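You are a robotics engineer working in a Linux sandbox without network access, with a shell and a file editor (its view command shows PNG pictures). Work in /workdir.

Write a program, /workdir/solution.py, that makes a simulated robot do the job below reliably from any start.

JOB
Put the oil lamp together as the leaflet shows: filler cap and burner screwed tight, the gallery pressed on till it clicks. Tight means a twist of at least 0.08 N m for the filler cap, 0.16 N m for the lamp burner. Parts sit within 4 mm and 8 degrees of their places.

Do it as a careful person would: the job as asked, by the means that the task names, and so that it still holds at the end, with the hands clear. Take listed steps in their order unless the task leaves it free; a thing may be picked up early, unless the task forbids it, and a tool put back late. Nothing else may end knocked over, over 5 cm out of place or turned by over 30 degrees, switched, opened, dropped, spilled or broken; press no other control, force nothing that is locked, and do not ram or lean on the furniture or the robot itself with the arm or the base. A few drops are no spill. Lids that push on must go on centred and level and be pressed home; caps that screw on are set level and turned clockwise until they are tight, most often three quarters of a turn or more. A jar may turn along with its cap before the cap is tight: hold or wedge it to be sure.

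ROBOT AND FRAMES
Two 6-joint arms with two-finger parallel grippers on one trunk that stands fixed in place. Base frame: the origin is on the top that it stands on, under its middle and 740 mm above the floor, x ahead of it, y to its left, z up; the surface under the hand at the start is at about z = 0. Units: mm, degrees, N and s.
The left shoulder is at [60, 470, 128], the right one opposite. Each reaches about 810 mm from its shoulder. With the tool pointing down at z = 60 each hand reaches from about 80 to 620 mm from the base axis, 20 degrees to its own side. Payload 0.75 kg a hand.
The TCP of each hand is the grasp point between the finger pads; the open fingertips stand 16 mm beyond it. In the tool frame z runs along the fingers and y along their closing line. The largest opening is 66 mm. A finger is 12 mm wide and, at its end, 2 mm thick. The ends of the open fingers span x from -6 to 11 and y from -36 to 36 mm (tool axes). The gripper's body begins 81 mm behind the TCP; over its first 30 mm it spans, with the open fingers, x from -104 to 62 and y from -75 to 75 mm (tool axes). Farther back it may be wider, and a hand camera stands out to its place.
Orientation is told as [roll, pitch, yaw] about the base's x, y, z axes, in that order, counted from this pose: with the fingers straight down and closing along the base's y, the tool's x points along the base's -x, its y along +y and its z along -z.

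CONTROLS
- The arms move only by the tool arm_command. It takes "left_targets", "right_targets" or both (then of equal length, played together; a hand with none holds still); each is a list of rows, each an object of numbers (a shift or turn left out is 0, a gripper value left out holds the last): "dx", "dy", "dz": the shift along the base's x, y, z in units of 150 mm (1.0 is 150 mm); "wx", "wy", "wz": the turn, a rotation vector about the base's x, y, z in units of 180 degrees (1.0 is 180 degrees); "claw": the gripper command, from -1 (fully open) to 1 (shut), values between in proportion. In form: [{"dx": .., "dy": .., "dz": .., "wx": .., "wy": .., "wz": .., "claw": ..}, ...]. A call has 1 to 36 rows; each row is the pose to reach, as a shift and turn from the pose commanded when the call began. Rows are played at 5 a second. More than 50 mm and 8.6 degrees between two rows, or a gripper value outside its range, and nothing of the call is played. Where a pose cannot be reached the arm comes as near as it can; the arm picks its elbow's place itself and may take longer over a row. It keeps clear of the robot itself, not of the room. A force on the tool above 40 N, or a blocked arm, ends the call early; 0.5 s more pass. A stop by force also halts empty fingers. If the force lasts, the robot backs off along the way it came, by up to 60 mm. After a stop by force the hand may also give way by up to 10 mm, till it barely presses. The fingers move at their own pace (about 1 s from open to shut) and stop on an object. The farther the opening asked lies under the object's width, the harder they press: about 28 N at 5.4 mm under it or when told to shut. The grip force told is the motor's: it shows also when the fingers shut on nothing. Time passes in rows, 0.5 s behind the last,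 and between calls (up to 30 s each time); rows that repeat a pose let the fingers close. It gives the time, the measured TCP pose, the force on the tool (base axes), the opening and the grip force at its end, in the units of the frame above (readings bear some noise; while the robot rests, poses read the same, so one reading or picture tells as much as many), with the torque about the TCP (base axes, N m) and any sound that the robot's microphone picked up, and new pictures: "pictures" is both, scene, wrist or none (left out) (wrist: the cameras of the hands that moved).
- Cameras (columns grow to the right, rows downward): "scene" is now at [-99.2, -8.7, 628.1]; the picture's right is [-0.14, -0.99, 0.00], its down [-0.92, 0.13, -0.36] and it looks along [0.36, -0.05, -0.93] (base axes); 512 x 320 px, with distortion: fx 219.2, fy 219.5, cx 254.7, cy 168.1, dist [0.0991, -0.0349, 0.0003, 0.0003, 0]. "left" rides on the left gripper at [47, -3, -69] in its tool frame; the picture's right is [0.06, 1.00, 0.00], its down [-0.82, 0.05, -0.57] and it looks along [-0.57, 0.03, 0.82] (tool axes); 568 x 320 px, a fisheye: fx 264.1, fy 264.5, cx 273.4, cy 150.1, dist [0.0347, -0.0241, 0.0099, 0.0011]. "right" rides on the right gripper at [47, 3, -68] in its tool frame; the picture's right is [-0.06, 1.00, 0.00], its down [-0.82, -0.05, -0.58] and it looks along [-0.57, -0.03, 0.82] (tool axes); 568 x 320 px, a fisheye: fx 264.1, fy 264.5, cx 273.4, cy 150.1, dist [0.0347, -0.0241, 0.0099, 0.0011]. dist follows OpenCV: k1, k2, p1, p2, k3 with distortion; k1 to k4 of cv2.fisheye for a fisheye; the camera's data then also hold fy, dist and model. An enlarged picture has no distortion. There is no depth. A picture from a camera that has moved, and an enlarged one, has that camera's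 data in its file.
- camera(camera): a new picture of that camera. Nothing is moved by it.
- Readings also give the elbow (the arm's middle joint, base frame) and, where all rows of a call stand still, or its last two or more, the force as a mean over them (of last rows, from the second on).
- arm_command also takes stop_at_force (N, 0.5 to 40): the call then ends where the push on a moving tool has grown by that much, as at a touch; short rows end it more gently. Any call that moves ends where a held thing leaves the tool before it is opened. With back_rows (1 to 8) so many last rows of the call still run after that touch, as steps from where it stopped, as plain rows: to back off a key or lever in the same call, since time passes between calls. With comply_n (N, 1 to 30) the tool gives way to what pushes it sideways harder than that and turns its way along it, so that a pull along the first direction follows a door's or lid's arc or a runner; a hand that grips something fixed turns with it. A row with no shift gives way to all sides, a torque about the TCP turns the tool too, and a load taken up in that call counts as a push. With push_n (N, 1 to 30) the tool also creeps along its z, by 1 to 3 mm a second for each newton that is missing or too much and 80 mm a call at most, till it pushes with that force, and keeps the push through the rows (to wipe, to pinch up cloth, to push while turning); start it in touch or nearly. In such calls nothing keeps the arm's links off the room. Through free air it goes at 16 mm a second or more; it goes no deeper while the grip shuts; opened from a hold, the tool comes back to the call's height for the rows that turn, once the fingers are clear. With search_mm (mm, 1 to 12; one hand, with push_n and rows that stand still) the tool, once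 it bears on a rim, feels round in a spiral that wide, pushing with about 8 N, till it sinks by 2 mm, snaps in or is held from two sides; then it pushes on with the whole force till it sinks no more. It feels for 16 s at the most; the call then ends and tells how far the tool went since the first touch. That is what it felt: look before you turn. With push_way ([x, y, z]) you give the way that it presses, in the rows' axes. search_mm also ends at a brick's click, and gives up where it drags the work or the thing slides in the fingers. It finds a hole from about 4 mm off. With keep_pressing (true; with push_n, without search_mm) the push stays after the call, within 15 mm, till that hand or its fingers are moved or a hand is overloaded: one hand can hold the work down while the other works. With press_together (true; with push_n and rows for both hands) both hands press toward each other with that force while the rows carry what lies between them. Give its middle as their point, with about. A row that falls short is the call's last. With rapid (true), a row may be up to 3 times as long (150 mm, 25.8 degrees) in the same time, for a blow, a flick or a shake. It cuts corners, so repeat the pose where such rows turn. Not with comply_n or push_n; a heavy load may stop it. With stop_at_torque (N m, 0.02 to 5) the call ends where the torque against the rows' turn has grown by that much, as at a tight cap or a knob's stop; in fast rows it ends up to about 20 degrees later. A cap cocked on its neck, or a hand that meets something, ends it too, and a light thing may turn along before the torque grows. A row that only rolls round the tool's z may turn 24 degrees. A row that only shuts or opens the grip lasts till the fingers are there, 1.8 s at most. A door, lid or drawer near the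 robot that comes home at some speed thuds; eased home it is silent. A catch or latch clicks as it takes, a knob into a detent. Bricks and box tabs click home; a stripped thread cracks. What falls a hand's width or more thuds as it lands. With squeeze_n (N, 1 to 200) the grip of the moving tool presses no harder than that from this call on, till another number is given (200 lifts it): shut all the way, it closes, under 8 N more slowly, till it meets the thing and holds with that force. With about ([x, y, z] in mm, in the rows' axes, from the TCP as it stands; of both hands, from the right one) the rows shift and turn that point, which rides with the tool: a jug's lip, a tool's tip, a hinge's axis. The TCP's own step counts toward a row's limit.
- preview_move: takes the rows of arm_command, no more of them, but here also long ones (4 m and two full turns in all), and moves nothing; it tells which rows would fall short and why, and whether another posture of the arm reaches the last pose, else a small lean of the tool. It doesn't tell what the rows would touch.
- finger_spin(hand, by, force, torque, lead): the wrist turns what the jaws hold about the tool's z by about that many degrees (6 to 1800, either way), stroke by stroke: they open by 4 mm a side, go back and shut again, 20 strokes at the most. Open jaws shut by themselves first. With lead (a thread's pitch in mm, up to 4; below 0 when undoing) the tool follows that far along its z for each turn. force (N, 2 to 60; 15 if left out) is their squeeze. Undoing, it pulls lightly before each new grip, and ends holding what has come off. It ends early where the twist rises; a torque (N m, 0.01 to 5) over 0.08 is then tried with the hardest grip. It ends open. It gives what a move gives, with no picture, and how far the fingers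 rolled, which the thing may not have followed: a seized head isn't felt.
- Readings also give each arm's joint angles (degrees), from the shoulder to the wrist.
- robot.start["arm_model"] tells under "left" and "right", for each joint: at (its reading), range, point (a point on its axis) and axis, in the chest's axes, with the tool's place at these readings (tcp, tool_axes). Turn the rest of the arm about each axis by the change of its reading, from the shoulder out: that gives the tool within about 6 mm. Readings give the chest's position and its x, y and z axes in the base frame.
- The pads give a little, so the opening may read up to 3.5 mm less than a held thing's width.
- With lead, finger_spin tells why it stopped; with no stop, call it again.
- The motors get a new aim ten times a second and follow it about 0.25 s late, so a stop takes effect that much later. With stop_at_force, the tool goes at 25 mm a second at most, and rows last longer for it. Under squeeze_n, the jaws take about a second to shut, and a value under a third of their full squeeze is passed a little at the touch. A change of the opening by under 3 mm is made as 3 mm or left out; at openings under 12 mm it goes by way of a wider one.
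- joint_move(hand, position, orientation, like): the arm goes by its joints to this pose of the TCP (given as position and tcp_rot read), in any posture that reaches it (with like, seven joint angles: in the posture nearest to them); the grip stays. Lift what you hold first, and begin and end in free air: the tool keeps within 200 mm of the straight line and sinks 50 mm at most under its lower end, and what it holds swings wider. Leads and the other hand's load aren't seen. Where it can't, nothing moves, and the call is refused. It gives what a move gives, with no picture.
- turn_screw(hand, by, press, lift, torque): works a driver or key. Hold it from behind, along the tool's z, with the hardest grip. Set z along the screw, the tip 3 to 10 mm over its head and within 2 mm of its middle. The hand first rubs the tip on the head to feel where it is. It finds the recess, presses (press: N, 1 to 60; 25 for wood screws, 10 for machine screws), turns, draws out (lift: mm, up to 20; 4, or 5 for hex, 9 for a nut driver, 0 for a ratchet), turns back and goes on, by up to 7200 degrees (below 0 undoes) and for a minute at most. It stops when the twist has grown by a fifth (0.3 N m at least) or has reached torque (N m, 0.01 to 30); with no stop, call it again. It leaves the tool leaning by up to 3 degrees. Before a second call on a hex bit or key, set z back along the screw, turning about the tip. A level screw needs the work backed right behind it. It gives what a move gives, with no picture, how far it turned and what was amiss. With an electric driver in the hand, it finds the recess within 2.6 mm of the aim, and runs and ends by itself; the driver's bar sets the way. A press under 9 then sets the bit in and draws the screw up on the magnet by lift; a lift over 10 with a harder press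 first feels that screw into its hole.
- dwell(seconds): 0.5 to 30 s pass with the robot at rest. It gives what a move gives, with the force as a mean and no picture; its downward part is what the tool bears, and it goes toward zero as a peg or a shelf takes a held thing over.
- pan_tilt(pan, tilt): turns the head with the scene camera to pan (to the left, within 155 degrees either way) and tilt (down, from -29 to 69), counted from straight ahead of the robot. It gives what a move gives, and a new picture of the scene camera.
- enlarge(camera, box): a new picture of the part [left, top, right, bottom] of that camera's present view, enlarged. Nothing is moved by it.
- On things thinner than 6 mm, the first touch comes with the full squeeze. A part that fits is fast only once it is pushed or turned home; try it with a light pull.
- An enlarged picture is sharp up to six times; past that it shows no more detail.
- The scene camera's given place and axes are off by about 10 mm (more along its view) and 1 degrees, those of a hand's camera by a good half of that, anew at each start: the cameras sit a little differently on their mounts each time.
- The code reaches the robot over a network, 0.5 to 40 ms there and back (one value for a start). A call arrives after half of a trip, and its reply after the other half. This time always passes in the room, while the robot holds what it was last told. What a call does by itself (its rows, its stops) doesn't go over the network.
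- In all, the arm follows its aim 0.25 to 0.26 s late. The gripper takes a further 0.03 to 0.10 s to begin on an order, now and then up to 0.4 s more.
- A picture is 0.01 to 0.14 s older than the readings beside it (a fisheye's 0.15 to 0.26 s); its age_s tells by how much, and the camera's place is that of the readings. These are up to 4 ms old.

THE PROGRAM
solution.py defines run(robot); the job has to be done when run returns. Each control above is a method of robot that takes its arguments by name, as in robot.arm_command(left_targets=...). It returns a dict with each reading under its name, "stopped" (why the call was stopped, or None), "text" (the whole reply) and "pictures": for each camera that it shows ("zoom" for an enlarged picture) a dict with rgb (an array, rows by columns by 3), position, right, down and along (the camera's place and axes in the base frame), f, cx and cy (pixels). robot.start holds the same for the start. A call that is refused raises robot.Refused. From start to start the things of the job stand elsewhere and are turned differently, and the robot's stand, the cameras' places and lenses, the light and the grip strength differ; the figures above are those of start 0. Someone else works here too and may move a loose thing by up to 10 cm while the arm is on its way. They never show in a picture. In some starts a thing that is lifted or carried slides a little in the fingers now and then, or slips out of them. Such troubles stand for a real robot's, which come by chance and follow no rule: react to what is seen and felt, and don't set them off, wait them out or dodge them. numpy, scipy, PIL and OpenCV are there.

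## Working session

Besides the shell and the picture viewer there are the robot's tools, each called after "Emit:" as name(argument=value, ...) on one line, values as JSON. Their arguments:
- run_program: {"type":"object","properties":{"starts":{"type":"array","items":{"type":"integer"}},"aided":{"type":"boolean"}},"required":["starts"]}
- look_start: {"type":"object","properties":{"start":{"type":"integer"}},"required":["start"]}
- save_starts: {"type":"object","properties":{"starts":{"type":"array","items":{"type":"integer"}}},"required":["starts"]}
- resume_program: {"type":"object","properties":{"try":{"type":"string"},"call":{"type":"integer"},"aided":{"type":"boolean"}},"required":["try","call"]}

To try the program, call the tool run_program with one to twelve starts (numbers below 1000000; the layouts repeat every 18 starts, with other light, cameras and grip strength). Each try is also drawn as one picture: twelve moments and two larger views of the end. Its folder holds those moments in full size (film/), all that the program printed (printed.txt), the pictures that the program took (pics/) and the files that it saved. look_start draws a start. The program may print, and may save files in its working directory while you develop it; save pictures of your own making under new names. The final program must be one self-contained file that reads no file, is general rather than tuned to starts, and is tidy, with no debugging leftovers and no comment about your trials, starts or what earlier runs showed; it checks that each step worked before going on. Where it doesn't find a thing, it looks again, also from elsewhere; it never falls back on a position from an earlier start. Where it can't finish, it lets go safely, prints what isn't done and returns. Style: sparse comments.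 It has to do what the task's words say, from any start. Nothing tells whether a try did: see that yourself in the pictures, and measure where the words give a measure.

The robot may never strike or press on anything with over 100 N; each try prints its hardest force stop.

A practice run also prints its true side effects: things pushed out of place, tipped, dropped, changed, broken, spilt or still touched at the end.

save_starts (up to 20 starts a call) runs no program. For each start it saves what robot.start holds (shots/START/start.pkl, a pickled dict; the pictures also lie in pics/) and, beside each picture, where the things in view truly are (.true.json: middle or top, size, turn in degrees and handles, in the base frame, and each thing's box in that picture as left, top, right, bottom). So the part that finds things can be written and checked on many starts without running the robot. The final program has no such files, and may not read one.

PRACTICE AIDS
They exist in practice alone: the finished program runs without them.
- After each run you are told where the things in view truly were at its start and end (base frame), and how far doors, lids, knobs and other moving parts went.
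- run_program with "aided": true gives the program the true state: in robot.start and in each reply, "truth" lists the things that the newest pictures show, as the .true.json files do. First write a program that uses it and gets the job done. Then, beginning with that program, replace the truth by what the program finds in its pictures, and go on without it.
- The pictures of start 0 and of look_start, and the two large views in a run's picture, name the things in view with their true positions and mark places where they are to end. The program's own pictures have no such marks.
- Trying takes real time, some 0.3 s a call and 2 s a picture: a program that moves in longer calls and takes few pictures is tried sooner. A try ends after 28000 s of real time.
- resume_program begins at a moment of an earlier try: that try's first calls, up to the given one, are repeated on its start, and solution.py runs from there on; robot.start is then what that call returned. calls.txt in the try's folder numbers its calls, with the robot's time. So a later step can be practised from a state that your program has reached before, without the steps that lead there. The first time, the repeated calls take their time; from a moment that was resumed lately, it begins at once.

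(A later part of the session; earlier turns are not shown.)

```bash
cd /workdir && cat src/35_parts.py src/75_fit.py src/80_job.py
```

```text
# ---------------------------------------------------------------- the parts

FILLER = Lathe([(0, 41), (11.5, 41), (11.5, 42.8), (7.3, 42.8), (7.3, 50), (6.3, 51), (5.3, 51), (5.3, 50.8),
                (0, 50.8)], at=(50, 0, 0))
SPOKES = Lines(*[[r * heading(a) + s * heading(a + 90) + 3.3 * Z for r in (23, 51)]
                 for a in (0, 120, 240) for s in (-2.5, 2.5)])
MARKS = {"font": FILLER, "ring": SPOKES}
SHAPES = {
    "stand": [Lathe([(0, 0), (80, 0), (80, 5), (72.8, 11), (72, 26), (68.7, 26), (67, 10), (0, 10)])],
    "font": [Lathe([(0, 0), (62, 0), (66, 2.2), (66, 35), (64.8, 38), (19, 45), (19, 60), (14.3, 60), (14.3, 44),
                    (0, 44)])],
    "cap": [Lathe([(0, 0), (12.4, 0), (12.4, 13), (6, 14.5), (0, 15)])],
    "burner": [Lathe([(0, 0), (12.5, 0), (13.8, 1.5), (13.8, 8), (21.8, 8), (21.8, 24), (16, 24), (16, 42),
                      (14.6, 43.5), (7.6, 43.5), (7.6, 67), (6.7, 68), (5, 68), (4.5, 50), (0, 50)])],
    "ring": [Lathe([(52, 0), (63, 0), (63, 12.3), (61.3, 12.3), (59.7, 3.3), (52, 3.3)]),
             Lathe([(16.5, 0), (21.1, 0), (21.1, 10), (16.5, 10)])],
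    "wick": [Lathe([(8, 0), (11.1, 0), (11.1, 24.5), (10.5, 25.7), (8, 25.7)])],
    "spreader": [Lathe([(0, 0), (3, 0), (4, 1), (4, 18), (7, 18), (7, 31), (9.5, 31), (9.5, 32.5), (0, 32.5)])],
    "gallery": [Lathe([(16, 0), (23.5, 0), (24.6, 5), (25.4, 10), (25.7, 28), (24, 28), (22.5, 17), (22, 13.2),
                       (12.4, 13.2), (12.4, 10), (16, 10)])],
    "chimney": [Lathe([(19.5, 0), (21, 0), (21, 17), (22.8, 30), (25, 43), (24.5, 54), (21.7, 66), (18.2, 88),
                       (17.6, 105), (17, 150), (15.2, 150), (16.5, 86), (23.5, 45), (19.5, 16)], glass=True)],
    "shade": [Lathe([(55.7, 0), (58.4, 0), (58.4, 12), (57.7, 23), (56.2, 31), (51.4, 43.5), (47.2, 52), (42, 60),
                     (35.3, 65.5), (30, 69.5), (30, 88), (27, 88), (27, 68), (50, 42)])],
}
RADIUS = {name: max(s.a[:, 0].max() for s in shapes if isinstance(s, Lathe)) for name, shapes in SHAPES.items()}
HEIGHT = {name: max(s.a[:, 1].max() for s in shapes if isinstance(s, Lathe)) for name, shapes in SHAPES.items()}

# Where the fingers hold it (height on the part, depth on the tool), its width there, the tool's tilts, its mass.
Grip = namedtuple("Grip", "height depth width tilts mass")
LEANS = (0, 10, -10, 20, -20, 30, 40)
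GRIPS = {
    "font": Grip(54, 9, 38, LEANS[:6], 0.3),
    "cap": Grip(9, 10.5, 24.8, LEANS, 0.02),
    "burner": Grip(35, 8, 31.2, LEANS, 0.1),
    "ring": Grip(6, 11, 42.2, LEANS[:6], 0.08),
    "wick": Grip(17, 6, 22.2, LEANS, 0.0),
    "spreader": Grip(30, 7, 19, LEANS, 0.01),
    "gallery": Grip(19, 6, 51.2, LEANS, 0.04),
    "chimney": Grip(125, 0, 34.6, (30, 20, 40, 10, 50, 0, 60, -20), 0.06),
    "shade": Grip(80, 5, 60, (60, 55, 65, 70), 0.2),
}
BURNER_BODY = Grip(16, 11.5, 43.6, (), 0.1)

# In the leaflet's order: what it goes on and where; how far above that it is clear of the lamp,
# first meets a close fit, and rests at most before it is screwed or pressed home.
Seat = namedtuple("Seat", "on at clear entry rest")
SEATS = {
    "font": Seat("stand", (0, 0, 10), 16, 16, 3),
    "cap": Seat("font", (50, 0, 43), 17, 8, 7.2),
    "burner": Seat("font", (0, 0, 52), 12, 8, 6.6),
    "ring": Seat("burner", (0, 0, 24), 44, 19.5, 2.5),
    "wick": Seat("burner", (0, 0, 43.5), 24.5, 24.5, 2.5),
    "spreader": Seat("burner", (0, 0, 50), 19, 18, 2.5),
    "gallery": Seat("burner", (0, 0, 34), 49, 25, 4.5),
    "chimney": Seat("gallery", (0, 0, 13.2), 36, 15, 3),
    "shade": Seat("ring", (0, 0, 3.3), 170, 9, 3),
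}


# ---------------------------------------------------------------- fitting and screwing

Screw = namedtuple("Screw", "twist press")
SCREWS = {"cap": Screw(0.08, 3), "burner": Screw(0.16, 12)}
WRIST_DRAG = 0.05
FINGERTIP = np.array([3.5, 0, 14.5])


class Fitting(Moves):
    def liking(self, name):
        """What else speaks for a plan: room to turn a screw, or a filler that is easy to get at."""
        def winding(plan):
            return min(SIDES[plan.hand] * self.joints(plan.hand, plan.target @ plan.grip)[5], 0) / 100

        def filler(plan):
            at = plan.target @ np.array(SEATS["cap"].at)
            return -min(max(self.span(hand, at), 460) / 30 + detour[hand] for hand in SIDES)

        if name == "font":
            detour = {hand: 2 * (self.reach(hand, "cap", self.pose("cap"), (0,)) == -np.inf) for hand in SIDES}
            return filler
        return winding if name in SCREWS else indifferent

    def fetch(self, name):
        """Pick a part up so that it can go on its seat."""
        tilts, rise = (0,) if name in SCREWS else GRIPS[name].tilts, SEATS[name].clear + 20
        for _ in range(4):
            self.refresh()
            if name in MARKS:
                self.mark(name)
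            plan = None if self.lying(name) else self.choose(name, [self.seat(name)], rise, tilts, self.liking(name))
            if plan is not None:
                return self.take(name, plan)
            self.relay(name, tilts, rise)
        raise Trouble(f"no way to take the {name}")

    def look_at_joint(self, camera, name):
        """Enlarge the place where a part meets its seat. Returns the share of the part's edges found."""
        B, part, seat = self.belief, self.pose(name), self.seat(name)
        radius = 30 if name == "ring" else RADIUS[name]
        rim = np.array([radius * heading(a) for a in range(0, 360, 30)])
        points = np.vstack([part @ rim, part @ (rim + Z * min(HEIGHT[name], 60)), seat @ (rim - Z * 5)])
        B.doubt("stand", [0.3, 0.3, 0, 0, 0, 0])
        if B.on_lamp("font"):
            B.doubt("font", [0.3, 0.3, 0, 0, 0, 0.3])
        view, names = self.picture_of(camera, points, 14), [n for n in B.parts if n == name or B.on_lamp(n)]
        if B.holder(name):
            return self.look_at_held(view, name, names)
        return self.observe(view, names).get(name, 0)

    def watch(self, hand, name):
        """Bring the free hand to see the joint from the side that the working hand's camera judges worst."""
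        other, point = OTHER[hand], self.seat(name) @ (Z * (SEATS[name].entry + 8))
        ray = unit((point - self.eye(hand).p) * [1, 1, 0])
        return self.viewpoint(other, point, 140 + RADIUS[name], lambda s: s[:, 2] + np.abs(np.cross(s, ray)[:, 2]))

    def insert(self, name):
        """Carry a held part over its seat, measure from two sides how it stands there, and lower it."""
        hand, seat = self.belief.parent[name], SEATS[name]
        self.park(OTHER[hand])
        self.carry(name, spun(self.seat(name)), seat.clear + 20, self.liking(name))
        self.look_at_joint(hand, name)
        cameras = (hand, OTHER[hand]) if self.watch(hand, name) else (hand,)

        def measure():
            self.check_grip(hand, name)
            if max([self.look_at_joint(camera, name) for camera in cameras]) < 0.4:
                raise Trouble(f"cannot make out the {name} in the fingers")

        for height in sorted({seat.clear, seat.entry}, reverse=True):
            self.approach(hand, self.over(name, self.seat(name), height), -Z, 12)
            measure()
        self.creep(hand, self.over(name, self.seat(name), -3), -Z, self.belief.value[name].p)
        measure()
        if self.gap(name, self.seat(name))[1] > seat.rest:
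            raise Trouble(f"the {name} caught on the way down")

    def release(self, hand, name):
        """Let go of a part that sits on its seat."""
        local = self.pose(SEATS[name].on).inv @ self.pose(name)
        self.let_go(hand)
        at = np.r_[SEATS[name].at[:2], local.p[2]]
        self.belief.put(name, Pose(at, swing(local.axis, Z) @ local.R), [0.2, 0.2, 1, 0.3, 0.3, 1], SEATS[name].on)

    def twist(self, hand):
        return -float(self.arms[hand].reading("torque") @ self.arms[hand].pose.axis)

    def roll_room(self, hand, name):
        """How far the wrist is free to roll clockwise, and back."""
        arm = self.arms[hand]
        room = []
        for way in (-arm.side, arm.side):
            q = arm.q + np.arange(5, 350, 5.0)[:, None] * way * np.eye(6)[5]
            free = (np.abs(q[:, 5]) < 167) & (
                self.room.clearance(hand, q, loose_opening(name), skip=[name], tips=False) > 3)
            room.append(5.0 * np.argmin(free))
        return room

    def regrip(self, hand, name):
        """Open, roll back, and take the part again on its axis."""
        arm = self.arms[hand]
        self.release(hand, name)
        self.park(OTHER[hand])
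        back = self.roll_room(hand, name)[1]
        for _ in range(2 if back else 0):
            arm.roll(-back / 2, 20)
        grip = grip_pose(name, bearing(-(self.pose(name).inv @ self.pose(hand)).R[:, 0]), 0)
        self.approach(hand, self.pose(name) @ grip, -Z, 8)
        if self.look_at_joint(hand, name) < 0.35:
            raise Trouble(f"the {name} is not on its thread")
        self.creep(hand, self.pose(name) @ grip, -Z)
        self.close_on(hand, name)

    def press(self, hand, force):
        arm, step = self.arms[hand], 0.5
        for _ in range(10):
            arm.send([np.r_[-Z * step, 0, 0, 0]] * 5)
            missing = force - arm.reading("wrist_force")[2]
            if missing < 1:
                return
            step = np.clip(missing / 1.5, 1, 5)

    def stroke(self, hand, name):
        """Turn the held part clockwise as far as the wrist goes. Returns whether its twist rose."""
        arm, span = self.arms[hand], self.roll_room(hand, name)[0] - 25
        for _ in range(2 if span > 0 else 0):
            self.press(hand, SCREWS[name].press)
            stopped = arm.roll(span / 2, 8, stop_at_torque=0.12)
            if stopped:
                return "torque" in stopped
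        return False

    def tighten(self, hand, name, extra):
        """Turn on in small plain steps, since a stop lets the wrist spring back. Returns the twist borne."""
        arm, screw, most = self.arms[hand], SCREWS[name], 0.0
        self.press(hand, screw.press + extra)
        start = arm.pose.p
        for _ in range(5):
            arm.roll(5, 2.5)
            self.link.call("dwell", seconds=0.5)
            most = max(most, self.twist(hand) - WRIST_DRAG)
            if most > screw.twist + 0.07 or norm((arm.pose.p - start)[:2]) > 2.5:
                break
            if arm.reading("wrist_force")[2] < screw.press + extra - 3:
                self.press(hand, screw.press + extra)
        print(f"The {name} bore a twist of {most:.2f} N m.")
        return most

    def screw(self, name):
        """Screw a part on, till it has borne its twist in two grips running. Returns the hand."""
        B = self.belief
        if not B.holder(name):
            self.grasp(name, self.handiest(name, self.grips(name, self.pose(name), 0), self.liking(name)))
        hand, firm, weak = B.parent[name], 0, 0
        self.arms[hand].load = 0.0
        if name == "burner":
            B.ignored.add("cap")
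            B.marked.discard("font")
        try:
            if angle(self.pose(hand).axis, -Z) > 3 or norm(B.value[name].p[:2]) > 2.5:
                self.regrip(hand, name)
            for _ in range(16):
                if firm or self.stroke(hand, name):
                    bore = self.tighten(hand, name, min(2 * weak, 6)) > SCREWS[name].twist + (0.04 if weak < 3 else 0.01)
                    firm, weak = (firm + 1, weak) if bore else (0, weak + 1)
                if firm == 2:
                    return hand
                self.regrip(hand, name)
            raise Trouble(f"the {name} does not get tight")
        finally:
            if B.holder(name):
                self.release(hand, name)

    def snap(self, name):
        """Press the gallery down by its inner shoulder with both fingertips, till it clicks. Returns the hand."""
        shoulder = Z * SEATS["chimney"].at[2]
        grips = [Pose(shoulder - R @ FINGERTIP, R) for yaw in YAWS for tilt in (0, 12) for R in [tool_axes(yaw, tilt)]]
        plan = self.handiest(name, grips, lambda plan: -angle(plan.grip.axis, -Z) / 15)
        hand, arm = plan.hand, self.arms[plan.hand]
        goal = self.reach_for(name, plan, 27.5, 34)
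        if self.creep(hand, goal.shifted(-3 * Z), -Z, FINGERTIP) > 7:
            raise Trouble(f"the fingertips caught on the way into the {name}")
        for _ in range(16):
            if "snap" in self.link.heard or arm.reading("wrist_force")[2] > 36 or arm.send([np.r_[-3 * Z, 0, 0, 0]]):
                break
        arm.settle()
        return hand


# ---------------------------------------------------------------- the job

UPRIGHT_REACH = 550.0


class Job(Fitting):
    def get_bearings(self):
        """Find the parts, and learn from them how arms and cameras truly stand."""
        self.room.furniture = UNSEEN
        self.park_both()
        for pan in (0, 25, -25):
            if len(self.missing) > 2 or "leaflet" not in self.landmarks:
                self.identify(self.overview(pan), ["burner"])
        if len(self.belief.parts) < 4:
            raise Trouble("cannot find the parts")
        for hand in SIDES:
            self.park(OTHER[hand])
            self.calibrate(hand)
            self.furnish()
        self.locate()

    def draw_stand_near(self):
        """Screwing needs an upright hand over the lamp; if none reaches that far, draw the stand a little nearer."""
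        def far(point):
            return min(self.span(hand, point) for hand in SIDES)

        self.refresh()
        stand = self.pose("stand")
        spots = np.array([stand.p + r * heading(a) for r in (0, 20, 30, 40) for a in YAWS])
        goal = min(spots[self.room.free(spots, "stand") > RADIUS["stand"] + 10], key=far, default=stand.p)
        if far(stand.p) < UPRIGHT_REACH or far(goal) > far(stand.p) - 10:
            return
        way = unit(goal - stand.p)
        hooks = [stand.inv @ Pose(stand.p + 48 * way + 30 * Z, tool_axes(bearing(way) + yaw)) for yaw in (90, -90)]
        plan = self.handiest("stand", hooks)
        hand, hook = plan.hand, self.reach_for("stand", plan, 0.0)
        self.creep(hand, hook, -Z)
        self.creep(hand, hook.shifted(goal - stand.p + 14 * way), way, push=15)
        self.belief.value["stand"] = Pose(goal, stand.R)
        self.belief.doubt("stand", [6, 6, 0, 0, 0, 0])
        self.glide(hand, self.pose(hand).shifted(-8 * way), 4)
        self.back_off(hand)
        self.look("scene", "stand")

    def check_seat(self, hand, name):
        """See that a part which has been let go sits in its place."""
        B, seat = self.belief, SEATS[name]
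        placed = Pose(seat.at, B.value[name].R)
        B.put(name, placed, [0.7, 0.7, 1.5, 1.5, 1.5, 1], seat.on)
        view = self.picture_of(hand, self.pose(name) @ part_balls(name)[:, :3], 20)
        names = [n for n in B.parts if B.on_lamp(n)]
        share = self.observe_anew(view, names, name, [4, 4, 8, 5, 5, 0]).get(name, 0)
        miss, height, tilt = self.gap(name, self.seat(name))
        if share < 0.4:
            B.forget(name)
            raise Trouble(f"the {name} is not on the lamp")
        if miss > 3 or abs(height) > 3 or tilt > 6:
            B.put(name, self.pose(name), [1, 1, 1, 2, 2, 1])
            raise Trouble(f"the {name} sits {miss:.0f} mm aside, {height:.0f} mm high and {tilt:.0f} degrees askew")
        B.put(name, placed, [0.3, 0.3, 0.3, 0.2, 0.2, 1], seat.on)

    def attempt(self, name, holds):
        """Take a part on from wherever it has got to."""
        B = self.belief
        self.locate([B.last_seen[name] for name in self.missing], fallen=True)
        if holds >= 2:
            self.put_aside(name)
        if B.parent[name] is None:
            self.fetch(name)
        hand = B.holder(name)
        if hand:
            self.link.heard = ""
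            self.insert(name)
            if name not in SCREWS:
                self.release(hand, name)
                self.back_off(hand)
        if name in SCREWS:
            hand = self.screw(name)
            self.back_off(hand)
        if name == "gallery" and "snap" not in self.link.heard:
            hand = self.snap(name)
            self.back_off(hand)
            if "snap" not in self.link.heard:
                raise Trouble("the gallery did not click")
        self.check_seat(hand or "scene", name)

    def withdraw(self, hand):
        """Get a hand out of a tight place: up with what it holds, else open and back along its fingers."""
        B, arm = self.belief, self.arms[hand]
        arm.settle()
        for name, _ in self.carried(hand):
            if self.grips_still(hand, name):
                miss, height, _ = self.gap(name, self.seat(name))
                rise = SEATS[name].clear + 15 - height if miss < 30 else LIFT - self.pose(name).p[2]
                if rise > 2:
                    self.glide(hand, self.pose(hand).shifted(Z * rise), 6)
                return
            B.forget(name)
            arm.load = 0.0
        if arm.reading("finger_force") > 5:
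            arm.settle(min(FULL_OPEN, arm.opening + 16))
        if self.room.clearance(hand, arm.q, arm.opening)[0] < 20 or self.pose(hand).p[2] < 60:
            self.back_off(hand)

    def recover(self):
        for hand in SIDES:
            try:
                self.withdraw(hand)
            except Trouble as trouble:
                print(f"The {hand} hand could not draw back: {trouble}.")

    def persist(self, step, tries):
        for left in reversed(range(tries)):
            try:
                return step()
            except Trouble as trouble:
                if not left:
                    raise
                print(f"Trying again: {trouble}.")
                self.recover()

    def mount(self, name):
        holds = 0

        def step():
            nonlocal holds
            holds = holds % 2 + 1 if name in self.belief.value and self.belief.holder(name) else 0
            self.attempt(name, holds)

        self.persist(step, 8)
        print(f"The {name} is on.")

    def leave(self):
        """Put down whatever is held, and take the hands away."""
        self.recover()
        for hand in SIDES:
            for name, _ in self.carried(hand):
                try:
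                    self.put_aside(name)
                except Trouble as trouble:
                    print(f"The {name} could not be put aside: {trouble}.")
        self.persist(self.park_both, 2)

    def assemble(self):
        left = list(SEATS)
        try:
            self.persist(self.get_bearings, 2)
            self.persist(self.draw_stand_near, 3)
            while left:
                self.mount(left[0])
                left.pop(0)
        except Trouble as trouble:
            print(f"Giving up: {trouble}.")
        finally:
            print(f"Not put on: {', '.join(left)}." if left else "The lamp is put together.")
            try:
                self.leave()
            except Trouble as trouble:
                print(f"The hands could not be taken away: {trouble}.")


def run(robot):
    Job(robot).assemble()
```

```bash
cd /workdir && cat src/60_hands.py src/65_find.py
```

```text
# ---------------------------------------------------------------- looking and moving

def tool_axes(yaw, tilt=0.0):
    """Fingers down, leaning away from the hand's camera by tilt."""
    return about(2, yaw) @ about(1, -np.asarray(tilt, float)) @ DOWN


def raw_pixels(lens, points):
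    """Pixels in a camera's own picture of points in its frame."""
    r = np.maximum(np.hypot(points[..., 0], points[..., 1]), 1e-9)
    k = lens["dist"]
    if lens["model"] == "fisheye":
        t = np.arctan2(r, points[..., 2])
        bent = t * (1 + k[0] * t ** 2 + k[1] * t ** 4 + k[2] * t ** 6 + k[3] * t ** 8)
    else:
        t = np.minimum(r / np.maximum(points[..., 2], 1e-3), 1.7)
        bent = t * (1 + k[0] * t ** 2 + k[1] * t ** 4)
    return points[..., :2] * (bent / r)[..., None] * [lens["f"], lens["fy"]] + [lens["cx"], lens["cy"]]


class Hands:
    def __init__(self, robot):
        self.link = Link(robot)
        self.lens = dict(robot.start["pictures"])
        self.head = camera_pose(self.lens["scene"])
        self.arms = {name: Arm(self.link, name) for name in SIDES}
        self.belief = Belief(self.link, self.arms)
        self.room = Room(self.belief)

    def pose(self, name):
        for hand, arm in self.arms.items():
            self.belief.follow(hand, arm.q)
        return self.belief.pose(name)

    def eye(self, camera):
        self.pose("left")
        return self.belief.eye(camera, self.head)

    def turn_head(self, pan, tilt):
        reply = self.link.call("pan_tilt", pan=float(pan), tilt=float(np.clip(tilt, -25, 69)))
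        self.head = camera_pose(reply["pictures"]["scene"])

    def picture(self, camera, centre, half):
        """An enlarged picture round centre, both in units of the distance along the view."""
        lens = self.lens[camera]
        size = np.array(lens["rgb"].shape[1::-1])
        half = max(half, (42 if camera == "scene" else 46) / lens["f"])
        left, mid, right = raw_pixels(lens, np.array([[centre[0] + s * half, centre[1], 1.0] for s in (-1, 0, 1)]))
        tall = 0.3 * (right[0] - left[0]) if camera == "scene" else 5
        low = np.clip([left[0], mid[1] - tall], 0, size - 10)
        high = np.clip([right[0], mid[1] + tall], low + 10, size)
        reply = self.link.call("enlarge", camera=camera, box=[float(x) for x in (*low, *high)])
        return View(camera, reply["pictures"]["zoom"])

    def picture_of(self, camera, points, border=12.0):
        Q = self.eye(camera).inv @ np.asarray(points, float)
        Q[:, 2] = np.maximum(Q[:, 2], 20)
        flat = np.clip(Q[:, :2] / Q[:, 2:], -1.3, 1.3)
        extent = np.ptp(flat, axis=0) / 2 + border / Q[:, 2].mean()
        return self.picture(camera, (flat.min(0) + flat.max(0)) / 2,
                            max(extent[0], extent[1] * (1.6 if camera == "scene" else 1)))

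    def look(self, camera, *names, border=12.0):
        """Enlarge these parts, update from all that shows, and return the shares of edges found."""
        points = np.vstack([self.pose(name) @ part_balls(name)[:, :3] for name in names])
        return self.observe(self.picture_of(camera, points, border))

    def survey(self, hand):
        return self.observe(self.picture(hand, (0.0, -0.25), 1.05))

    def observe(self, view, names=None):
        return self.belief.observe(view, self.belief.parts if names is None else names)

    def observe_anew(self, view, names, name, doubt):
        """Update from a picture; a part may have shifted by the wider doubt, if that fits clearly better."""
        B = self.belief
        before = dict(B.value), B.P.copy()
        shares = self.observe(view, names)
        if shares.get(name, 1) < 0.85:
            after, (B.value, B.P) = (B.value, B.P), before
            B.doubt(name, doubt)
            wider = self.observe(view, names)
            if wider.get(name, 0) > max(0.5, shares[name] + 0.1):
                return wider
            B.value, B.P = after
        return shares

    def carried(self, hand):
        B = self.belief
        return [(name, B.value[name]) for name in B.parts if B.parent[name] == hand]

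    def joints(self, hand, pose):
        return self.belief.joints(hand, pose.p, pose.R)

    def play(self, hand, path, **options):
        stopped = self.arms[hand].play(path, **options)
        if stopped:
            raise Trouble(stopped)

    def travel(self, hand, goal, opening=None, hold=3):
        """Go round everything to a pose, or to joint readings."""
        arm = self.arms[hand]
        q = self.joints(hand, goal) if isinstance(goal, Pose) else goal
        carried = self.carried(hand)
        path = None if slack(q) <= 0 else self.room.route(hand, arm.q, q, max(arm.opening, opening or 0), carried)
        if path is None:
            raise Trouble(f"no clear way for the {hand} arm")
        self.play(hand, arm.paced(path, 26 if carried else 42), hold=hold, opening=opening)

    def straight(self, hand, goal, start=None):
        start = start or self.pose(hand)
        d = start.offset_to(goal)
        poses = [start.nudged(d * t) for t in np.linspace(0, 1, 13)[1:]]
        path = self.belief.joints(hand, np.array([p.p for p in poses]), np.array([p.R for p in poses]))
        if slack(path).min() < -1:
            raise Trouble(f"out of the {hand} arm's reach")
        return path

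    def glide(self, hand, goal, speed=10.0, **options):
        self.play(hand, self.arms[hand].paced(self.straight(hand, goal), speed), **options)

    def creep(self, hand, goal, line, point=(0, 0, 0), push=5.0):
        """Feed the tool along a line in small steps, steering a point of it. Returns how far it stayed short."""
        arm, stalled, before, forces = self.arms[hand], 0, np.inf, []
        while True:
            tool = self.pose(hand)
            miss = goal @ point - tool @ point
            ahead = miss @ line
            force = -arm.reading("wrist_force") @ line
            if before - ahead > 0.4:
                stalled, forces = 0, forces + [force]
            else:
                stalled += 4 if force > np.median(forces) + push else 1
            if ahead < 0.8 or stalled >= 8:
                return ahead
            gain = 0.4 if stalled else 1.0
            turn = 0.4 * gain * tool.offset_to(goal)[3:].clip(-1, 1)
            shift = 0.6 * gain * (miss - ahead * line).clip(-2, 2) + line * (2.0 if ahead > 3 else 1.5)
            if arm.send([np.r_[shift - np.cross(np.radians(turn), tool.R @ point), turn]]):
                raise Trouble(f"the {hand} hand met something")
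            before = ahead

    def approach(self, hand, goal, line, run_up, **options):
        """Come up to a pose along a line, with the play of the joints taken up first."""
        start = goal.shifted(-line * run_up)
        sideways = unit(np.cross(Z, start.p - self.arms[hand].shoulder))
        arm = self.arms[hand]
        first = start.shifted(sideways * 4 - line * 10)
        path = np.vstack([self.straight(hand, first), self.straight(hand, start.shifted(sideways), first)])
        self.play(hand, arm.paced(path, 6), **options)

    def park(self, hand):
        if norm(self.pose(hand).p - parking(hand).p) > 40:
            self.travel(hand, parking(hand), opening=FULL_OPEN, hold=0)

    def park_both(self):
        first, second = sorted(SIDES, key=lambda hand: -self.pose(hand).p[2])
        try:
            self.park(first)
        except Trouble:
            self.park(second)
            self.park(first)
        self.park(second)

    def calibrate(self, hand, count=5):
        """Learn the arm's errors from wide pictures of the parts, taken in varied postures."""
        B, arm = self.belief, self.arms[hand]
        self.observe(self.picture(hand, (0.0, 0.0), 0.8), [hand])
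        rng = np.random.default_rng(1)
        places = np.array([B.pose(name).p for name in B.parts])
        worth = np.array([RADIUS[name] ** 0.5 for name in B.parts])
        n = 1500
        p = np.c_[rng.uniform(60, 480, n), arm.side * rng.uniform(-40, 400, n), rng.uniform(130, 260, n)]
        R = tool_axes(rng.uniform(-180, 180, n), rng.choice([0, 0, -25, 25], n))
        q = B.joints(hand, p, R)
        eye = B.value[hand + " eye"]
        Q = (places - (p + R @ eye.p)[:, None]) @ (R @ eye.R)
        u, v = Q[..., 0] / Q[..., 2], Q[..., 1] / Q[..., 2]
        seen = (Q[..., 2] > 0) & (np.abs(u) < 0.85) & (v > -1.1) & ((v < -0.3) | ((np.abs(u) < 0.25) & (v < 0.5)))
        merit = np.log(1e-3 + (seen * worth / np.linalg.norm(Q, axis=2).clip(250)).sum(1))
        usable = (slack(q) > 8) & (seen.sum(1) >= 3)
        usable[usable] = self.room.clearance(hand, q[usable], FULL_OPEN) > 45
        q, merit, low, done = q[usable], merit[usable], p[usable, 2] < 200, []
        for _ in range(min(len(q), 3 * count)):
            novelty = np.min([np.linalg.norm((q - d) / [25, 25, 30, 25, 30, 70], axis=1) for d in done or [q * 0]], 0)
            wary = len(done) < 2 or len(B.parts) < len(SHAPES)
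            i = np.argmax(merit + 0.6 * novelty.clip(0, 3) * bool(done) - np.abs(q - arm.q).max(1) / 250 - 50 * low * wary)
            merit[i] = -np.inf
            path = self.room.route(hand, arm.q, q[i], FULL_OPEN, margin=40)
            if path is not None:
                self.play(hand, arm.paced(path), hold=3)
                if sum(share > 0.5 for share in self.survey(hand).values()) >= 2:
                    done.append(q[i])
            if len(done) == count:
                return
        if len(done) < 3:
            raise Trouble(f"the {hand} hand's camera does not make out the parts")

    def viewpoint(self, hand, point, distance, liking):
        """Bring a hand's camera to look at a point, from the direction liked best."""
        B, arm = self.belief, self.arms[hand]
        yaw, tilt, far, pitch = (g.ravel() for g in np.meshgrid(np.arange(-180, 180, 15.0), (-20, 0, 20, 35, 50, 65),
                                                                (1, 1.3, 1.7), (-0.3, -0.6)))
        R, eye = tool_axes(yaw, tilt), B.value[hand + " eye"]
        sight = np.einsum("nij,nj->ni", R @ eye.R, unit(np.c_[0 * pitch, pitch, 1 + 0 * pitch]))
        q = B.joints(hand, point - sight * (distance * far)[:, None] - R @ eye.p, R)
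        merit = liking(sight) - 0.7 * far - np.abs(q - arm.q).max(1) / 400
        usable = (slack(q) > 6) & (merit > -9)
        usable[usable] = self.room.clearance(hand, q[usable], FULL_OPEN) > 25
        for i in np.flatnonzero(usable)[np.argsort(-merit[usable])][:25]:
            path = self.room.route(hand, arm.q, q[i], FULL_OPEN, margin=25)
            if path is not None:
                self.play(hand, arm.paced(path), hold=3, opening=FULL_OPEN)
                return True
        return False


# ---------------------------------------------------------------- knowing the table

UNSEEN = {"parts": (Pose((300, 0, 80)), np.array([600, 420, 80])),
          "behind": (Pose((650, 200, 130)), np.array([150, 300, 135]))}
LEAFLET_LEAN, LEAFLET_HEIGHT, WALL_BEHIND = 27.0, 297.0, 198.0

# Where a hand goes to search: first behind the mast and under the arms, where the head cannot see.
LOOKOUTS = [np.array([x, side * y, 0.0]) for x, y in ((-100, 110), (280, 420), (150, 170), (400, 170))
            for side in (1, -1)]


class Finding(Hands):
    def __init__(self, robot):
        super().__init__(robot)
        self.landmarks = {}

    @property
    def missing(self):
        return [name for name in SHAPES if name not in self.belief.value]

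    def span(self, hand, point):
        return norm((point - self.belief.value[hand + " base"].p)[:2])

    def landmark(self, name, height):
        given, rays = self.landmarks[name]
        return on_level(self.belief.eye("scene", given), rays, height)

    def furnish(self):
        """Place block, leaflet and wall from where the head saw them."""
        furniture = self.room.furniture = {}
        if "block" in self.landmarks:
            furniture["block"] = Pose(self.landmark("block", 10)), np.array([24, 24, 11])
        if "leaflet" in self.landmarks:
            foot = self.landmark("leaflet", 0)
            slope, x = np.polyfit(foot[:, 1], foot[:, 0], 1)
            left, right = foot[:, 1].max(), foot[:, 1].min()
            frame = Pose((x + slope * (left + right) / 2, (left + right) / 2, 0), about(2, -np.degrees(slope)))
            half = np.array([60, (left - right) / 2 + 8, LEAFLET_HEIGHT / 2 + 10])
            furniture["leaflet"] = frame @ Pose(R=about(1, LEAFLET_LEAN)) @ Pose(half * [1, 0, 1] - [3, 0, 15]), half
            furniture["wall"] = Pose(frame.p + X * (WALL_BEHIND + 500)), np.array([500, 2000, 2000])

    def overview(self, pan):
        self.turn_head(pan, 69)
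        view = stitch([self.picture("scene", (u, v), 0.39) for u in (-0.37, 0.37) for v in (-0.5, -0.05, 0.4)])
        if pan:
            self.turn_head(0, 69)
        return view

    def scan(self, view):
        """A picture's maps, with the leaflet, the wall and the known parts taken out."""
        B = self.belief
        self.pose("left")
        scan = Scan(view, B.eye(view.camera, view.given))
        if view.camera == "scene":
            foot = scan.leaflet()
            if foot is not None:
                self.landmarks.setdefault("leaflet", (view.given, view.rays(foot)))
        self.furnish()
        ground = scan.ground(np.dstack(np.meshgrid(*(np.arange(4, n, 8) for n in view.size))))
        sight = ground + (scan.eye.p - ground) * np.linspace(0.005, 1, 30)[:, None, None, None] ** 1.5
        for name in self.room.furniture.keys() - {"block"}:
            blocked = (box_distance(self.room.furniture[name], sight) < 0).any(0)
            scan.blank(cv2.resize(blocked.astype(np.uint8), tuple(view.size)) > 0)
        for name in B.parts:
            if (scan.eye.inv @ B.pose(name).p)[2] > HEIGHT[name]:
                scan.explain(name, B.pose(name))
        return scan

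    def identify(self, view, tipped):
        """Find the missing parts in a picture; the large ones first, as they set the camera right."""
        B, scan = self.belief, self.scan(view)
        large = [name for name in self.missing if name in ("stand", "shade")]
        for names in (large, [name for name in self.missing if name not in large] + ["block"]):
            found = scan.find(names, tipped)
            block = found.pop("block", None)
            if block and block.score > 1.3 and view.camera == "scene":
                self.landmarks.setdefault("block", (view.given, view.rays(scan.pixels(block.pose @ (Z * 10)))))
            for name, find in found.items():
                B.spot(view, name, find.pose)
            shares = self.observe(view) if found else {}
            for name in found:
                if shares.get(name, 0) < 0.6:
                    B.forget(name)
            scan.eye = B.eye(view.camera, view.given)
        self.furnish()

    def hand_views(self, points, distance):
        """Pictures from steeply above these points, each by the nearer hand if it can."""
        for point in points:
            for hand in sorted(SIDES, key=lambda hand: self.span(hand, point)):
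                self.park(OTHER[hand])
                if self.viewpoint(hand, point, distance, lambda s: np.where(s[:, 2] < -0.7, -2 * s[:, 2], -99)):
                    yield self.picture_of(hand, [point], 0.6 * distance)
                    break

    def look_round(self, near):
        """Pictures to search, from ever farther afield."""
        for point in near:
            yield self.picture_of("scene", [point + Z * 30], 150)
        self.park_both()
        if near:
            yield self.overview(0)
        yield from self.hand_views(near + LOOKOUTS, 340)
        self.park_both()
        yield from map(self.overview, (0, 60, -60))

    def locate(self, near=(), fallen=False):
        """Find the missing parts. One that may have fallen is looked at again from close by, to tell how it lies."""
        B, names = self.belief, self.missing
        for view in self.look_round(list(near)) if names else ():
            self.identify(view, names if fallen else ["burner"])
            if not self.missing:
                break
        if self.missing:
            raise Trouble(f"cannot find the {' or the '.join(self.missing)}")
        for name in names if fallen else ():
            pose = self.pose(name)
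            for view in self.hand_views([pose @ (Z * HEIGHT[name] / 2)], 180 + HEIGHT[name]):
                B.forget(name)
                self.identify(view, [name])
                if self.missing:
                    B.put(name, pose, [8, 8, 0.5, 1, 1, 5])

    def follow_lamp(self):
        """Find the half-built lamp again after it has been moved."""
        B = self.belief
        B.doubt("stand", [45, 45, 0, 0, 0, 0])
        view = self.picture_of("scene", [self.pose("stand").p], 190)
        if max(self.observe(view, [name for name in B.parts if B.on_lamp(name)]).values(), default=0) < 0.5:
            raise Trouble("cannot see the lamp")

    def refresh(self):
        """Check from the head that the loose things are still in place, and find those that are not."""
        B = self.belief
        poses = {name: self.pose(name) for name in B.parts if B.parent[name] is None}
        view = self.picture_of("scene", [pose @ (Z * z) for pose in poses.values() for z in (0, 60)], 90)
        scan = Scan(view, self.eye("scene"))
        moved = [name for name, pose in poses.items()
                 if scan.bare_share(name, pose) > (0.6 if STUFF[name] == "pale" else 0.25)
                 and (name != "chimney" or self.look("scene", name).get(name, 1) < 0.5)]
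        for name in moved:
            if name == "stand" and B.on_lamp("font"):
                self.follow_lamp()
            else:
                B.forget(name)
                self.locate([poses[name].p])
        if "block" in self.landmarks and scan.bare_share("block", Pose(self.landmark("block", 10) - 10 * Z)) > 0.5:
            del self.landmarks["block"]
            self.identify(self.overview(0), ())
        return bool(moved)

    def mark(self, name):
        """Learn how the font's filler or the ring's spokes are turned."""
        B = self.belief
        for camera in ("scene", *SIDES):
            if name in B.marked:
                return
            if camera in SIDES:
                self.park(OTHER[camera])
                if not self.viewpoint(camera, self.pose(name) @ (Z * HEIGHT[name]), 220, lambda s: -s[:, 2]):
                    continue
            view = self.picture_of(camera, self.pose(name) @ part_balls(name)[:, :3], 20)
            if self.observe(view).get(name, 0) > 0.5:
                B.find_mark(view, name)
        if name not in B.marked:
            raise Trouble(f"cannot see how the {name} is turned")
```

```bash
cd /workdir && cat src/70_moves.py; cat dev/go.py; cat solution.py
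```

```text
# ---------------------------------------------------------------- picking up and putting down

Plan = namedtuple("Plan", "hand grip target")
YAWS = np.arange(-180, 180, 15.0)
STAND_OFF, LIFT = 55.0, 30.0
RAISING_TILTS = (66, 62, 70, 58, 50, 44, -44, -50, -54)


def hold(name, tilt):
    """From its threaded end the burner's neck is out of the fingers' reach, so it is held by its body."""
    return BURNER_BODY if name == "burner" and tilt > 100 else GRIPS[name]


def grip_pose(name, yaw, tilt):
    """The tool's pose in the frame of the part that it holds."""
    R, grip = tool_axes(yaw, tilt), hold(name, tilt)
    cos, sin = heading(tilt)[:2]
    corner = (14.5 - grip.depth) * (max(cos, 0) - 1) + max(8.3 * sin, -3 * sin)
    return Pose(Z * (grip.height + corner) - R @ (Z * grip.depth), R)


def backed(tool, distance):
    return tool.shifted(-distance * tool.axis)


def loose_opening(name, tilt=0):
    return min(FULL_OPEN, hold(name, tilt).width + 14) if name in GRIPS else 0.0


def spun(pose):
    return [pose @ Pose(R=about(2, yaw)) for yaw in YAWS]


def indifferent(plan):
    return 0.0


class Moves(Finding):
    def seat(self, name):
        return self.pose(SEATS[name].on) @ Pose(SEATS[name].at)

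    def lying(self, name):
        return angle(self.pose(name).axis, Z) > 30

    def merits(self, hand, name, tools, rise, tilt=0):
        """How well the hand can come and go along its fingers at these poses, and rise from them."""
        p, R = np.array([t.p for t in tools]), np.array([t.R for t in tools])
        stops = [p, p - R[..., 2] * STAND_OFF / 2, p - R[..., 2] * STAND_OFF, p + Z * rise]
        q = np.array([self.belief.joints(hand, at, R) for at in stops])
        room = slack(q).min(0)
        room[~(np.ptp(q, axis=0).max(1) < 70)] = -99
        clear = np.full(len(p), -99.0)
        if (room > 3).any():
            clear[room > 3] = np.min([self.room.clearance(hand, each[room > 3], loose_opening(name, tilt), skip=[name],
                                                          tips=False, alone=True) for each in q], 0)
        stretch = np.nan_to_num(q[..., 2].min(0))
        merit = room.clip(0, 20) / 20 + clear.clip(0, 20) / 10 + stretch.clip(0, 55) / 30
        return np.where(clear > 3, merit, -np.inf)

    def grips(self, name, part, tilt):
        yaws = np.arange(-180, 180, 60.0) if name == "ring" else YAWS
        if angle(part.axis, Z) > 30:
            yaws = bearing(part.R.T @ Z) + np.array([0, 180, 14, -14, 166, -166])
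        return [grip_pose(name, yaw, tilt) for yaw in yaws]

    def reach(self, hand, name, part, tilts, rise=LIFT):
        """The merit of the best grip on a part at this pose."""
        return max(self.merits(hand, name, [part @ grip for grip in self.grips(name, part, tilt)], rise).max()
                   for tilt in tilts)

    def handiest(self, name, grips, liking=indifferent):
        """The hand, and the one of these poses on a part, that suit best."""
        part, found = self.pose(name), []
        for hand, arm in self.arms.items():
            for grip, merit in zip(grips, self.merits(hand, name, [part @ grip for grip in grips], 0)):
                if merit > -np.inf:
                    plan = Plan(hand, grip, part)
                    found.append((merit + liking(plan) - np.abs(self.joints(hand, part @ grip) - arm.q).max() / 300, plan))
        if not found:
            raise Trouble(f"no way to reach the {name}")
        return max(found, key=lambda f: f[0])[1]

    def plans(self, name, targets, rise, tilts, liking):
        """Ways to take a part to one of the targets, the best first."""
        part, found = self.pose(name), []
        for hand in SIDES if targets else ():
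            for rank, tilt in enumerate(tilts):
                grips = self.grips(name, part, tilt)
                take = self.merits(hand, name, [part @ grip for grip in grips], LIFT, tilt)
                if take.max() == -np.inf:
                    continue
                ends = [target @ grip for target in targets for grip in self.grips(name, target, tilt)]
                put = self.merits(hand, name, ends, rise, tilt)
                starts = {i: self.joints(hand, part @ grips[i]) for i in np.argsort(-take)[:12] if take[i] > -np.inf}
                goals = {j: self.joints(hand, ends[j]) for j in np.argsort(-put)[:24] if put[j] > -np.inf}
                for i, j in product(starts, goals):
                    plan = Plan(hand, grips[i], ends[j] @ grips[i].inv)
                    turn = np.abs(goals[j] - starts[i]).max()
                    found.append((take[i] + put[j] + liking(plan) - 0.25 * rank - turn / 300, plan))
        return [plan for _, plan in sorted(found, key=lambda f: -f[0])]

    def choose(self, name, targets, rise, tilts, liking=indifferent):
        """The best plan with a clear way for the load."""
        part = self.pose(name)
        for plan in self.plans(name, targets, rise, tilts, liking)[:30]:
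            start, goal = (self.joints(plan.hand, (pose @ plan.grip).shifted(Z * up))
                           for pose, up in ((part, LIFT), (plan.target, rise)))
            load = [(name, plan.grip.inv)]
            if self.room.route(plan.hand, start, goal, GRIPS[name].width, load, alone=True) is not None:
                return plan
        return None

    def sight(self, hand, name):
        """Look at a part that the hand is about to touch."""
        B, before = self.belief, self.pose(name)
        loose, turn = "stand" if B.on_lamp(name) else name, 3 * self.lying(name)
        B.doubt(loose, [1, 1, 0, 0, 0, 0] if B.on_lamp(name) else [2, 2, 0, 0, 0, turn])
        view = self.picture_of(hand, before @ part_balls(name)[:, :3], 20)
        if self.observe_anew(view, B.parts, name, [14, 14, 0, 0, 0, 4 * turn]).get(name, 0) < 0.45:
            if not B.on_lamp(name):
                B.forget(name)
            raise Trouble(f"the {name} is not where it was")
        if norm(self.pose(name).p - before.p) > 12:
            raise Trouble(f"the {name} has shifted")

    def reach_for(self, name, plan, opening, run_up=18):
        """Bring the hand to a short way before its place on a part. Returns that place."""
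        hand = plan.hand
        self.park(OTHER[hand])
        self.travel(hand, backed(self.pose(name) @ plan.grip, STAND_OFF), FULL_OPEN)
        if not self.belief.on_lamp(name) and self.refresh():
            raise Trouble("things have been moved")
        self.sight(hand, name)
        goal = self.pose(name) @ plan.grip
        self.approach(hand, goal, goal.axis, run_up, opening=opening)
        self.sight(hand, name)
        return self.pose(name) @ plan.grip

    def close_on(self, hand, name):
        B, arm = self.belief, self.arms[hand]
        arm.settle(0.0, squeeze_n=200)
        self.origin = self.pose(name)
        held = self.pose(hand).inv @ self.origin
        grip = hold(name, angle(held.axis, -Z))
        if abs(arm.opening + 1.5 - grip.width) > 3.5:
            raise Trouble(f"the fingers missed the {name}")
        middle = held @ (Z * grip.height)
        held = held.turned(swing(held.axis, held.axis * [1, 0, 1]), middle).shifted(-middle * Y)
        B.put(name, held, spread(held, middle, [0.8, 0.4, 0.8], [0.6, 0.8, 0.8]), hand)

    def grasp(self, name, plan):
        goal = self.reach_for(name, plan, loose_opening(name, angle(plan.grip.axis, -Z)))
        if self.creep(plan.hand, goal, goal.axis) > 4:
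            raise Trouble(f"the fingers caught on the way to the {name}")
        self.close_on(plan.hand, name)

    def take(self, name, plan):
        self.grasp(name, plan)
        self.arms[plan.hand].load = GRIPS[name].mass
        self.glide(plan.hand, self.pose(plan.hand).shifted(Z * LIFT), 8)
        self.check_grip(plan.hand, name)

    def grips_still(self, hand, name):
        return self.arms[hand].opening > GRIPS[name].width - 8

    def check_grip(self, hand, name):
        if not self.grips_still(hand, name):
            raise Trouble(f"the {name} slipped out")

    def look_at_held(self, view, name, names):
        """Update from a picture, allowing for the part having slid or swung in the fingers."""
        B = self.belief
        held = B.value[name]
        pinch = held @ (Z * hold(name, angle(held.axis, -Z)).height)
        B.doubt(name, spread(held, pinch, [0.8, 0.2, 0.8], [0.4, 1.5, 0.4]))
        return self.observe_anew(view, names, name, spread(held, pinch, [4, 0.4, 4], [1, 7, 1])).get(name, 0)

    def carry(self, name, targets, rise, liking=indifferent):
        """Carry a held part to hover over the target that suits its grip best. Returns that target."""
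        hand, grip = self.belief.parent[name], self.belief.value[name].inv
        arm = self.arms[hand]
        goals = [self.joints(hand, (target @ grip).shifted(Z * rise)) for target in targets]
        merit = self.merits(hand, name, [target @ grip for target in targets], rise)
        for i in np.flatnonzero(merit > -np.inf):
            merit[i] += liking(Plan(hand, grip, targets[i])) - np.abs(goals[i] - arm.q).max() / 300
        for i in np.argsort(-merit)[:min(12, (merit > -np.inf).sum())]:
            if self.room.route(hand, arm.q, goals[i], arm.opening, self.carried(hand)) is not None:
                self.travel(hand, goals[i])
                self.check_grip(hand, name)
                return targets[i]
        raise Trouble(f"no way to carry the {name}")

    def over(self, name, target, height):
        """The tool's pose that holds the part at this height over the target, unturned."""
        part = self.pose(name)
        return Pose(target.p + Z * height, swing(part.axis, target.axis) @ part.R) @ self.belief.value[name].inv

    def gap(self, name, target):
        """Sideways miss, height and tilt of a part against the target."""
        local = target.inv @ self.pose(name)
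        return norm(local.p[:2]), local.p[2], angle(local.axis, Z)

    def let_go(self, hand):
        self.arms[hand].settle(min(FULL_OPEN, self.arms[hand].opening + 15))
        self.arms[hand].load = 0.0

    def back_off(self, hand):
        self.glide(hand, backed(self.pose(hand), STAND_OFF), 8)

    def set_down(self, name, targets):
        B, hand = self.belief, self.belief.parent[name]
        target = self.carry(name, targets, LIFT)
        self.look_at_held(self.picture_of(hand, self.pose(name) @ part_balls(name)[:, :3]), name, B.parts)
        self.approach(hand, self.over(name, target, 0), -Z, 8)
        self.creep(hand, self.over(name, target, -2.5), -Z, B.value[name].p)
        self.check_grip(hand, name)
        pose = self.pose(name)
        self.let_go(hand)
        B.put(name, Pose(np.r_[pose.p[:2], target.p[2]], swing(pose.axis, target.axis) @ pose.R),
              [2, 2, 0.5, 1, 1, 4] if self.lying(name) else [1.5, 1.5, 0.01, 0.01, 0.01, 2])
        self.back_off(hand)

    def spots(self, name):
        """Bare places on the table, the roomy and near ones first."""
        grid = np.array([(x, y, 0) for x in range(90, 540, 30) for y in range(-330, 331, 30)], float)
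        free = self.room.free(grid, name) - RADIUS[name]
        order = np.argsort(np.linalg.norm(grid - self.pose(name).p, axis=1) / 12 - free.clip(0, 70))
        found = []
        for spot in grid[order[free[order] > 25]]:
            if all(norm(spot - other) > 50 for other in found):
                found.append(spot)
        return found

    def put_aside(self, name):
        """Stand a held part on the table, or else put it back where it was taken from."""
        try:
            self.set_down(name, [pose for spot in self.spots(name)[:8] for pose in spun(Pose(spot))])
        except Trouble:
            if not self.belief.holder(name) or not self.grips_still(self.belief.holder(name), name):
                raise
            self.set_down(name, [self.origin])

    def relay(self, name, tilts, rise):
        """Bring a part one step nearer to standing where a hand can take it to its seat."""
        part, spots = self.pose(name), self.spots(name)
        hands = [hand for hand in SIDES if self.reach(hand, name, self.seat(name), tilts, rise) > -np.inf]
        if not hands:
            raise Trouble(f"no hand reaches the {name}'s place")
        ways = [([Pose(spot) for spot in spots], RAISING_TILTS if self.lying(name) else LEANS, hands, tilts[:1])]
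        if self.lying(name):
            middle = part @ (Z * GRIPS[name].height) * [1, 1, 0]
            lying = [part.turned(about(2, yaw), middle).shifted(spot - middle) for spot in spots[:20] for yaw in YAWS[::2]]
            turning = angle(part.axis, Z) + np.array([-10, 0, -20, 10, -30, 20, 30, -40, 40, 50])
            ways.append((lying, turning, SIDES, (62, 46)))
            if all(self.reach(hand, name, part, turning[:1]) <= 3 for hand in SIDES):
                ways.append((lying, turning, SIDES, turning[:1]))
        for poses, now, hands, then in ways:
            suited = (pose for pose in poses if any(self.reach(hand, name, pose, then) > 3 for hand in hands))
            for batch in iter(lambda: list(islice(suited, 12)), []):
                plan = self.choose(name, batch, LIFT, now)
                if plan is not None:
                    self.take(name, plan)
                    return self.set_down(name, spun(plan.target) if plan.target.axis[2] > 0.99 else [plan.target])
        raise Trouble(f"no way to take the {name}")
from harness import *
import traceback
class Go(make(Job)):
    def note(s,*a): print('#',*a,file=s.link.robot.f,flush=True)
    def cmp(s,n):
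        t=s.link.robot.truth.get(n)
        if not t or n not in s.belief.value or not s.aided: return ''
        return f"truth {t['centre']} t{t['tilt']} {t['foot_top_z']} est {s.pose(n)@(Z*HEIGHT[n]/2)}"
    def mount(s,n):
        s.quiet_ck(n); t=time.time(); s.note('mount',n)
        super().mount(n); print(f'   [{s.link.robot.n}] {time.time()-t:.0f}s',s.cmp(n),flush=True)
    def quiet_ck(s,name):
        spy=s.link.robot; s.link.robot=None
        pickle.dump((s.__dict__,spy.n,spy.truth),open(f'ck_{name}.pkl','wb')); s.link.robot=spy
    def grasp(s,n,plan):
        print(f'   [{s.link.robot.n}] grasp {n} {plan.hand} {angle(plan.grip.axis,-Z):.0f}',flush=True); s.note('grasp',n); super().grasp(n,plan)
    def recover(s):
        s.note('recover',s.nov,traceback.format_exc()[-900:].replace('\n',' | ')); print(f'   [{s.link.robot.n}] ov{s.nov}'); super().recover()
    def get_bearings(s):
        t=time.time(); super().get_bearings(); print(f'   [{s.link.robot.n}] bearings {time.time()-t:.0f}s',flush=True)
        if s.aided: print('   errs',{n[:3]:np.round((s.pose(n)@(Z*HEIGHT[n]/2)-s.link.robot.truth[n]['centre'])[:2]).tolist() for n in SHAPES})
    def look_at_joint(s,c,n):
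        r=super().look_at_joint(c,n); s.note('joint',n,c,np.array(s.gap(n,s.seat(n))),s.cmp(n)); return r
def go(robot):
    J=Go(Spy(robot)); J.aided=bool(robot.start.get('truth')); t=time.time(); J.assemble(); print(f'total {time.time()-t:.0f}s, robot {J.link.state["time"]}, calls {J.link.robot.n}')
def again(robot,path,names):
    J=Go.resume(robot,path); J.aided=bool(robot.start.get('truth'))
    try:
        for n in names: J.mount(n)
    finally: J.leave()
import sys; sys.path.insert(0,'/workdir/dev')
from go import *
def run(robot): go(robot)
```

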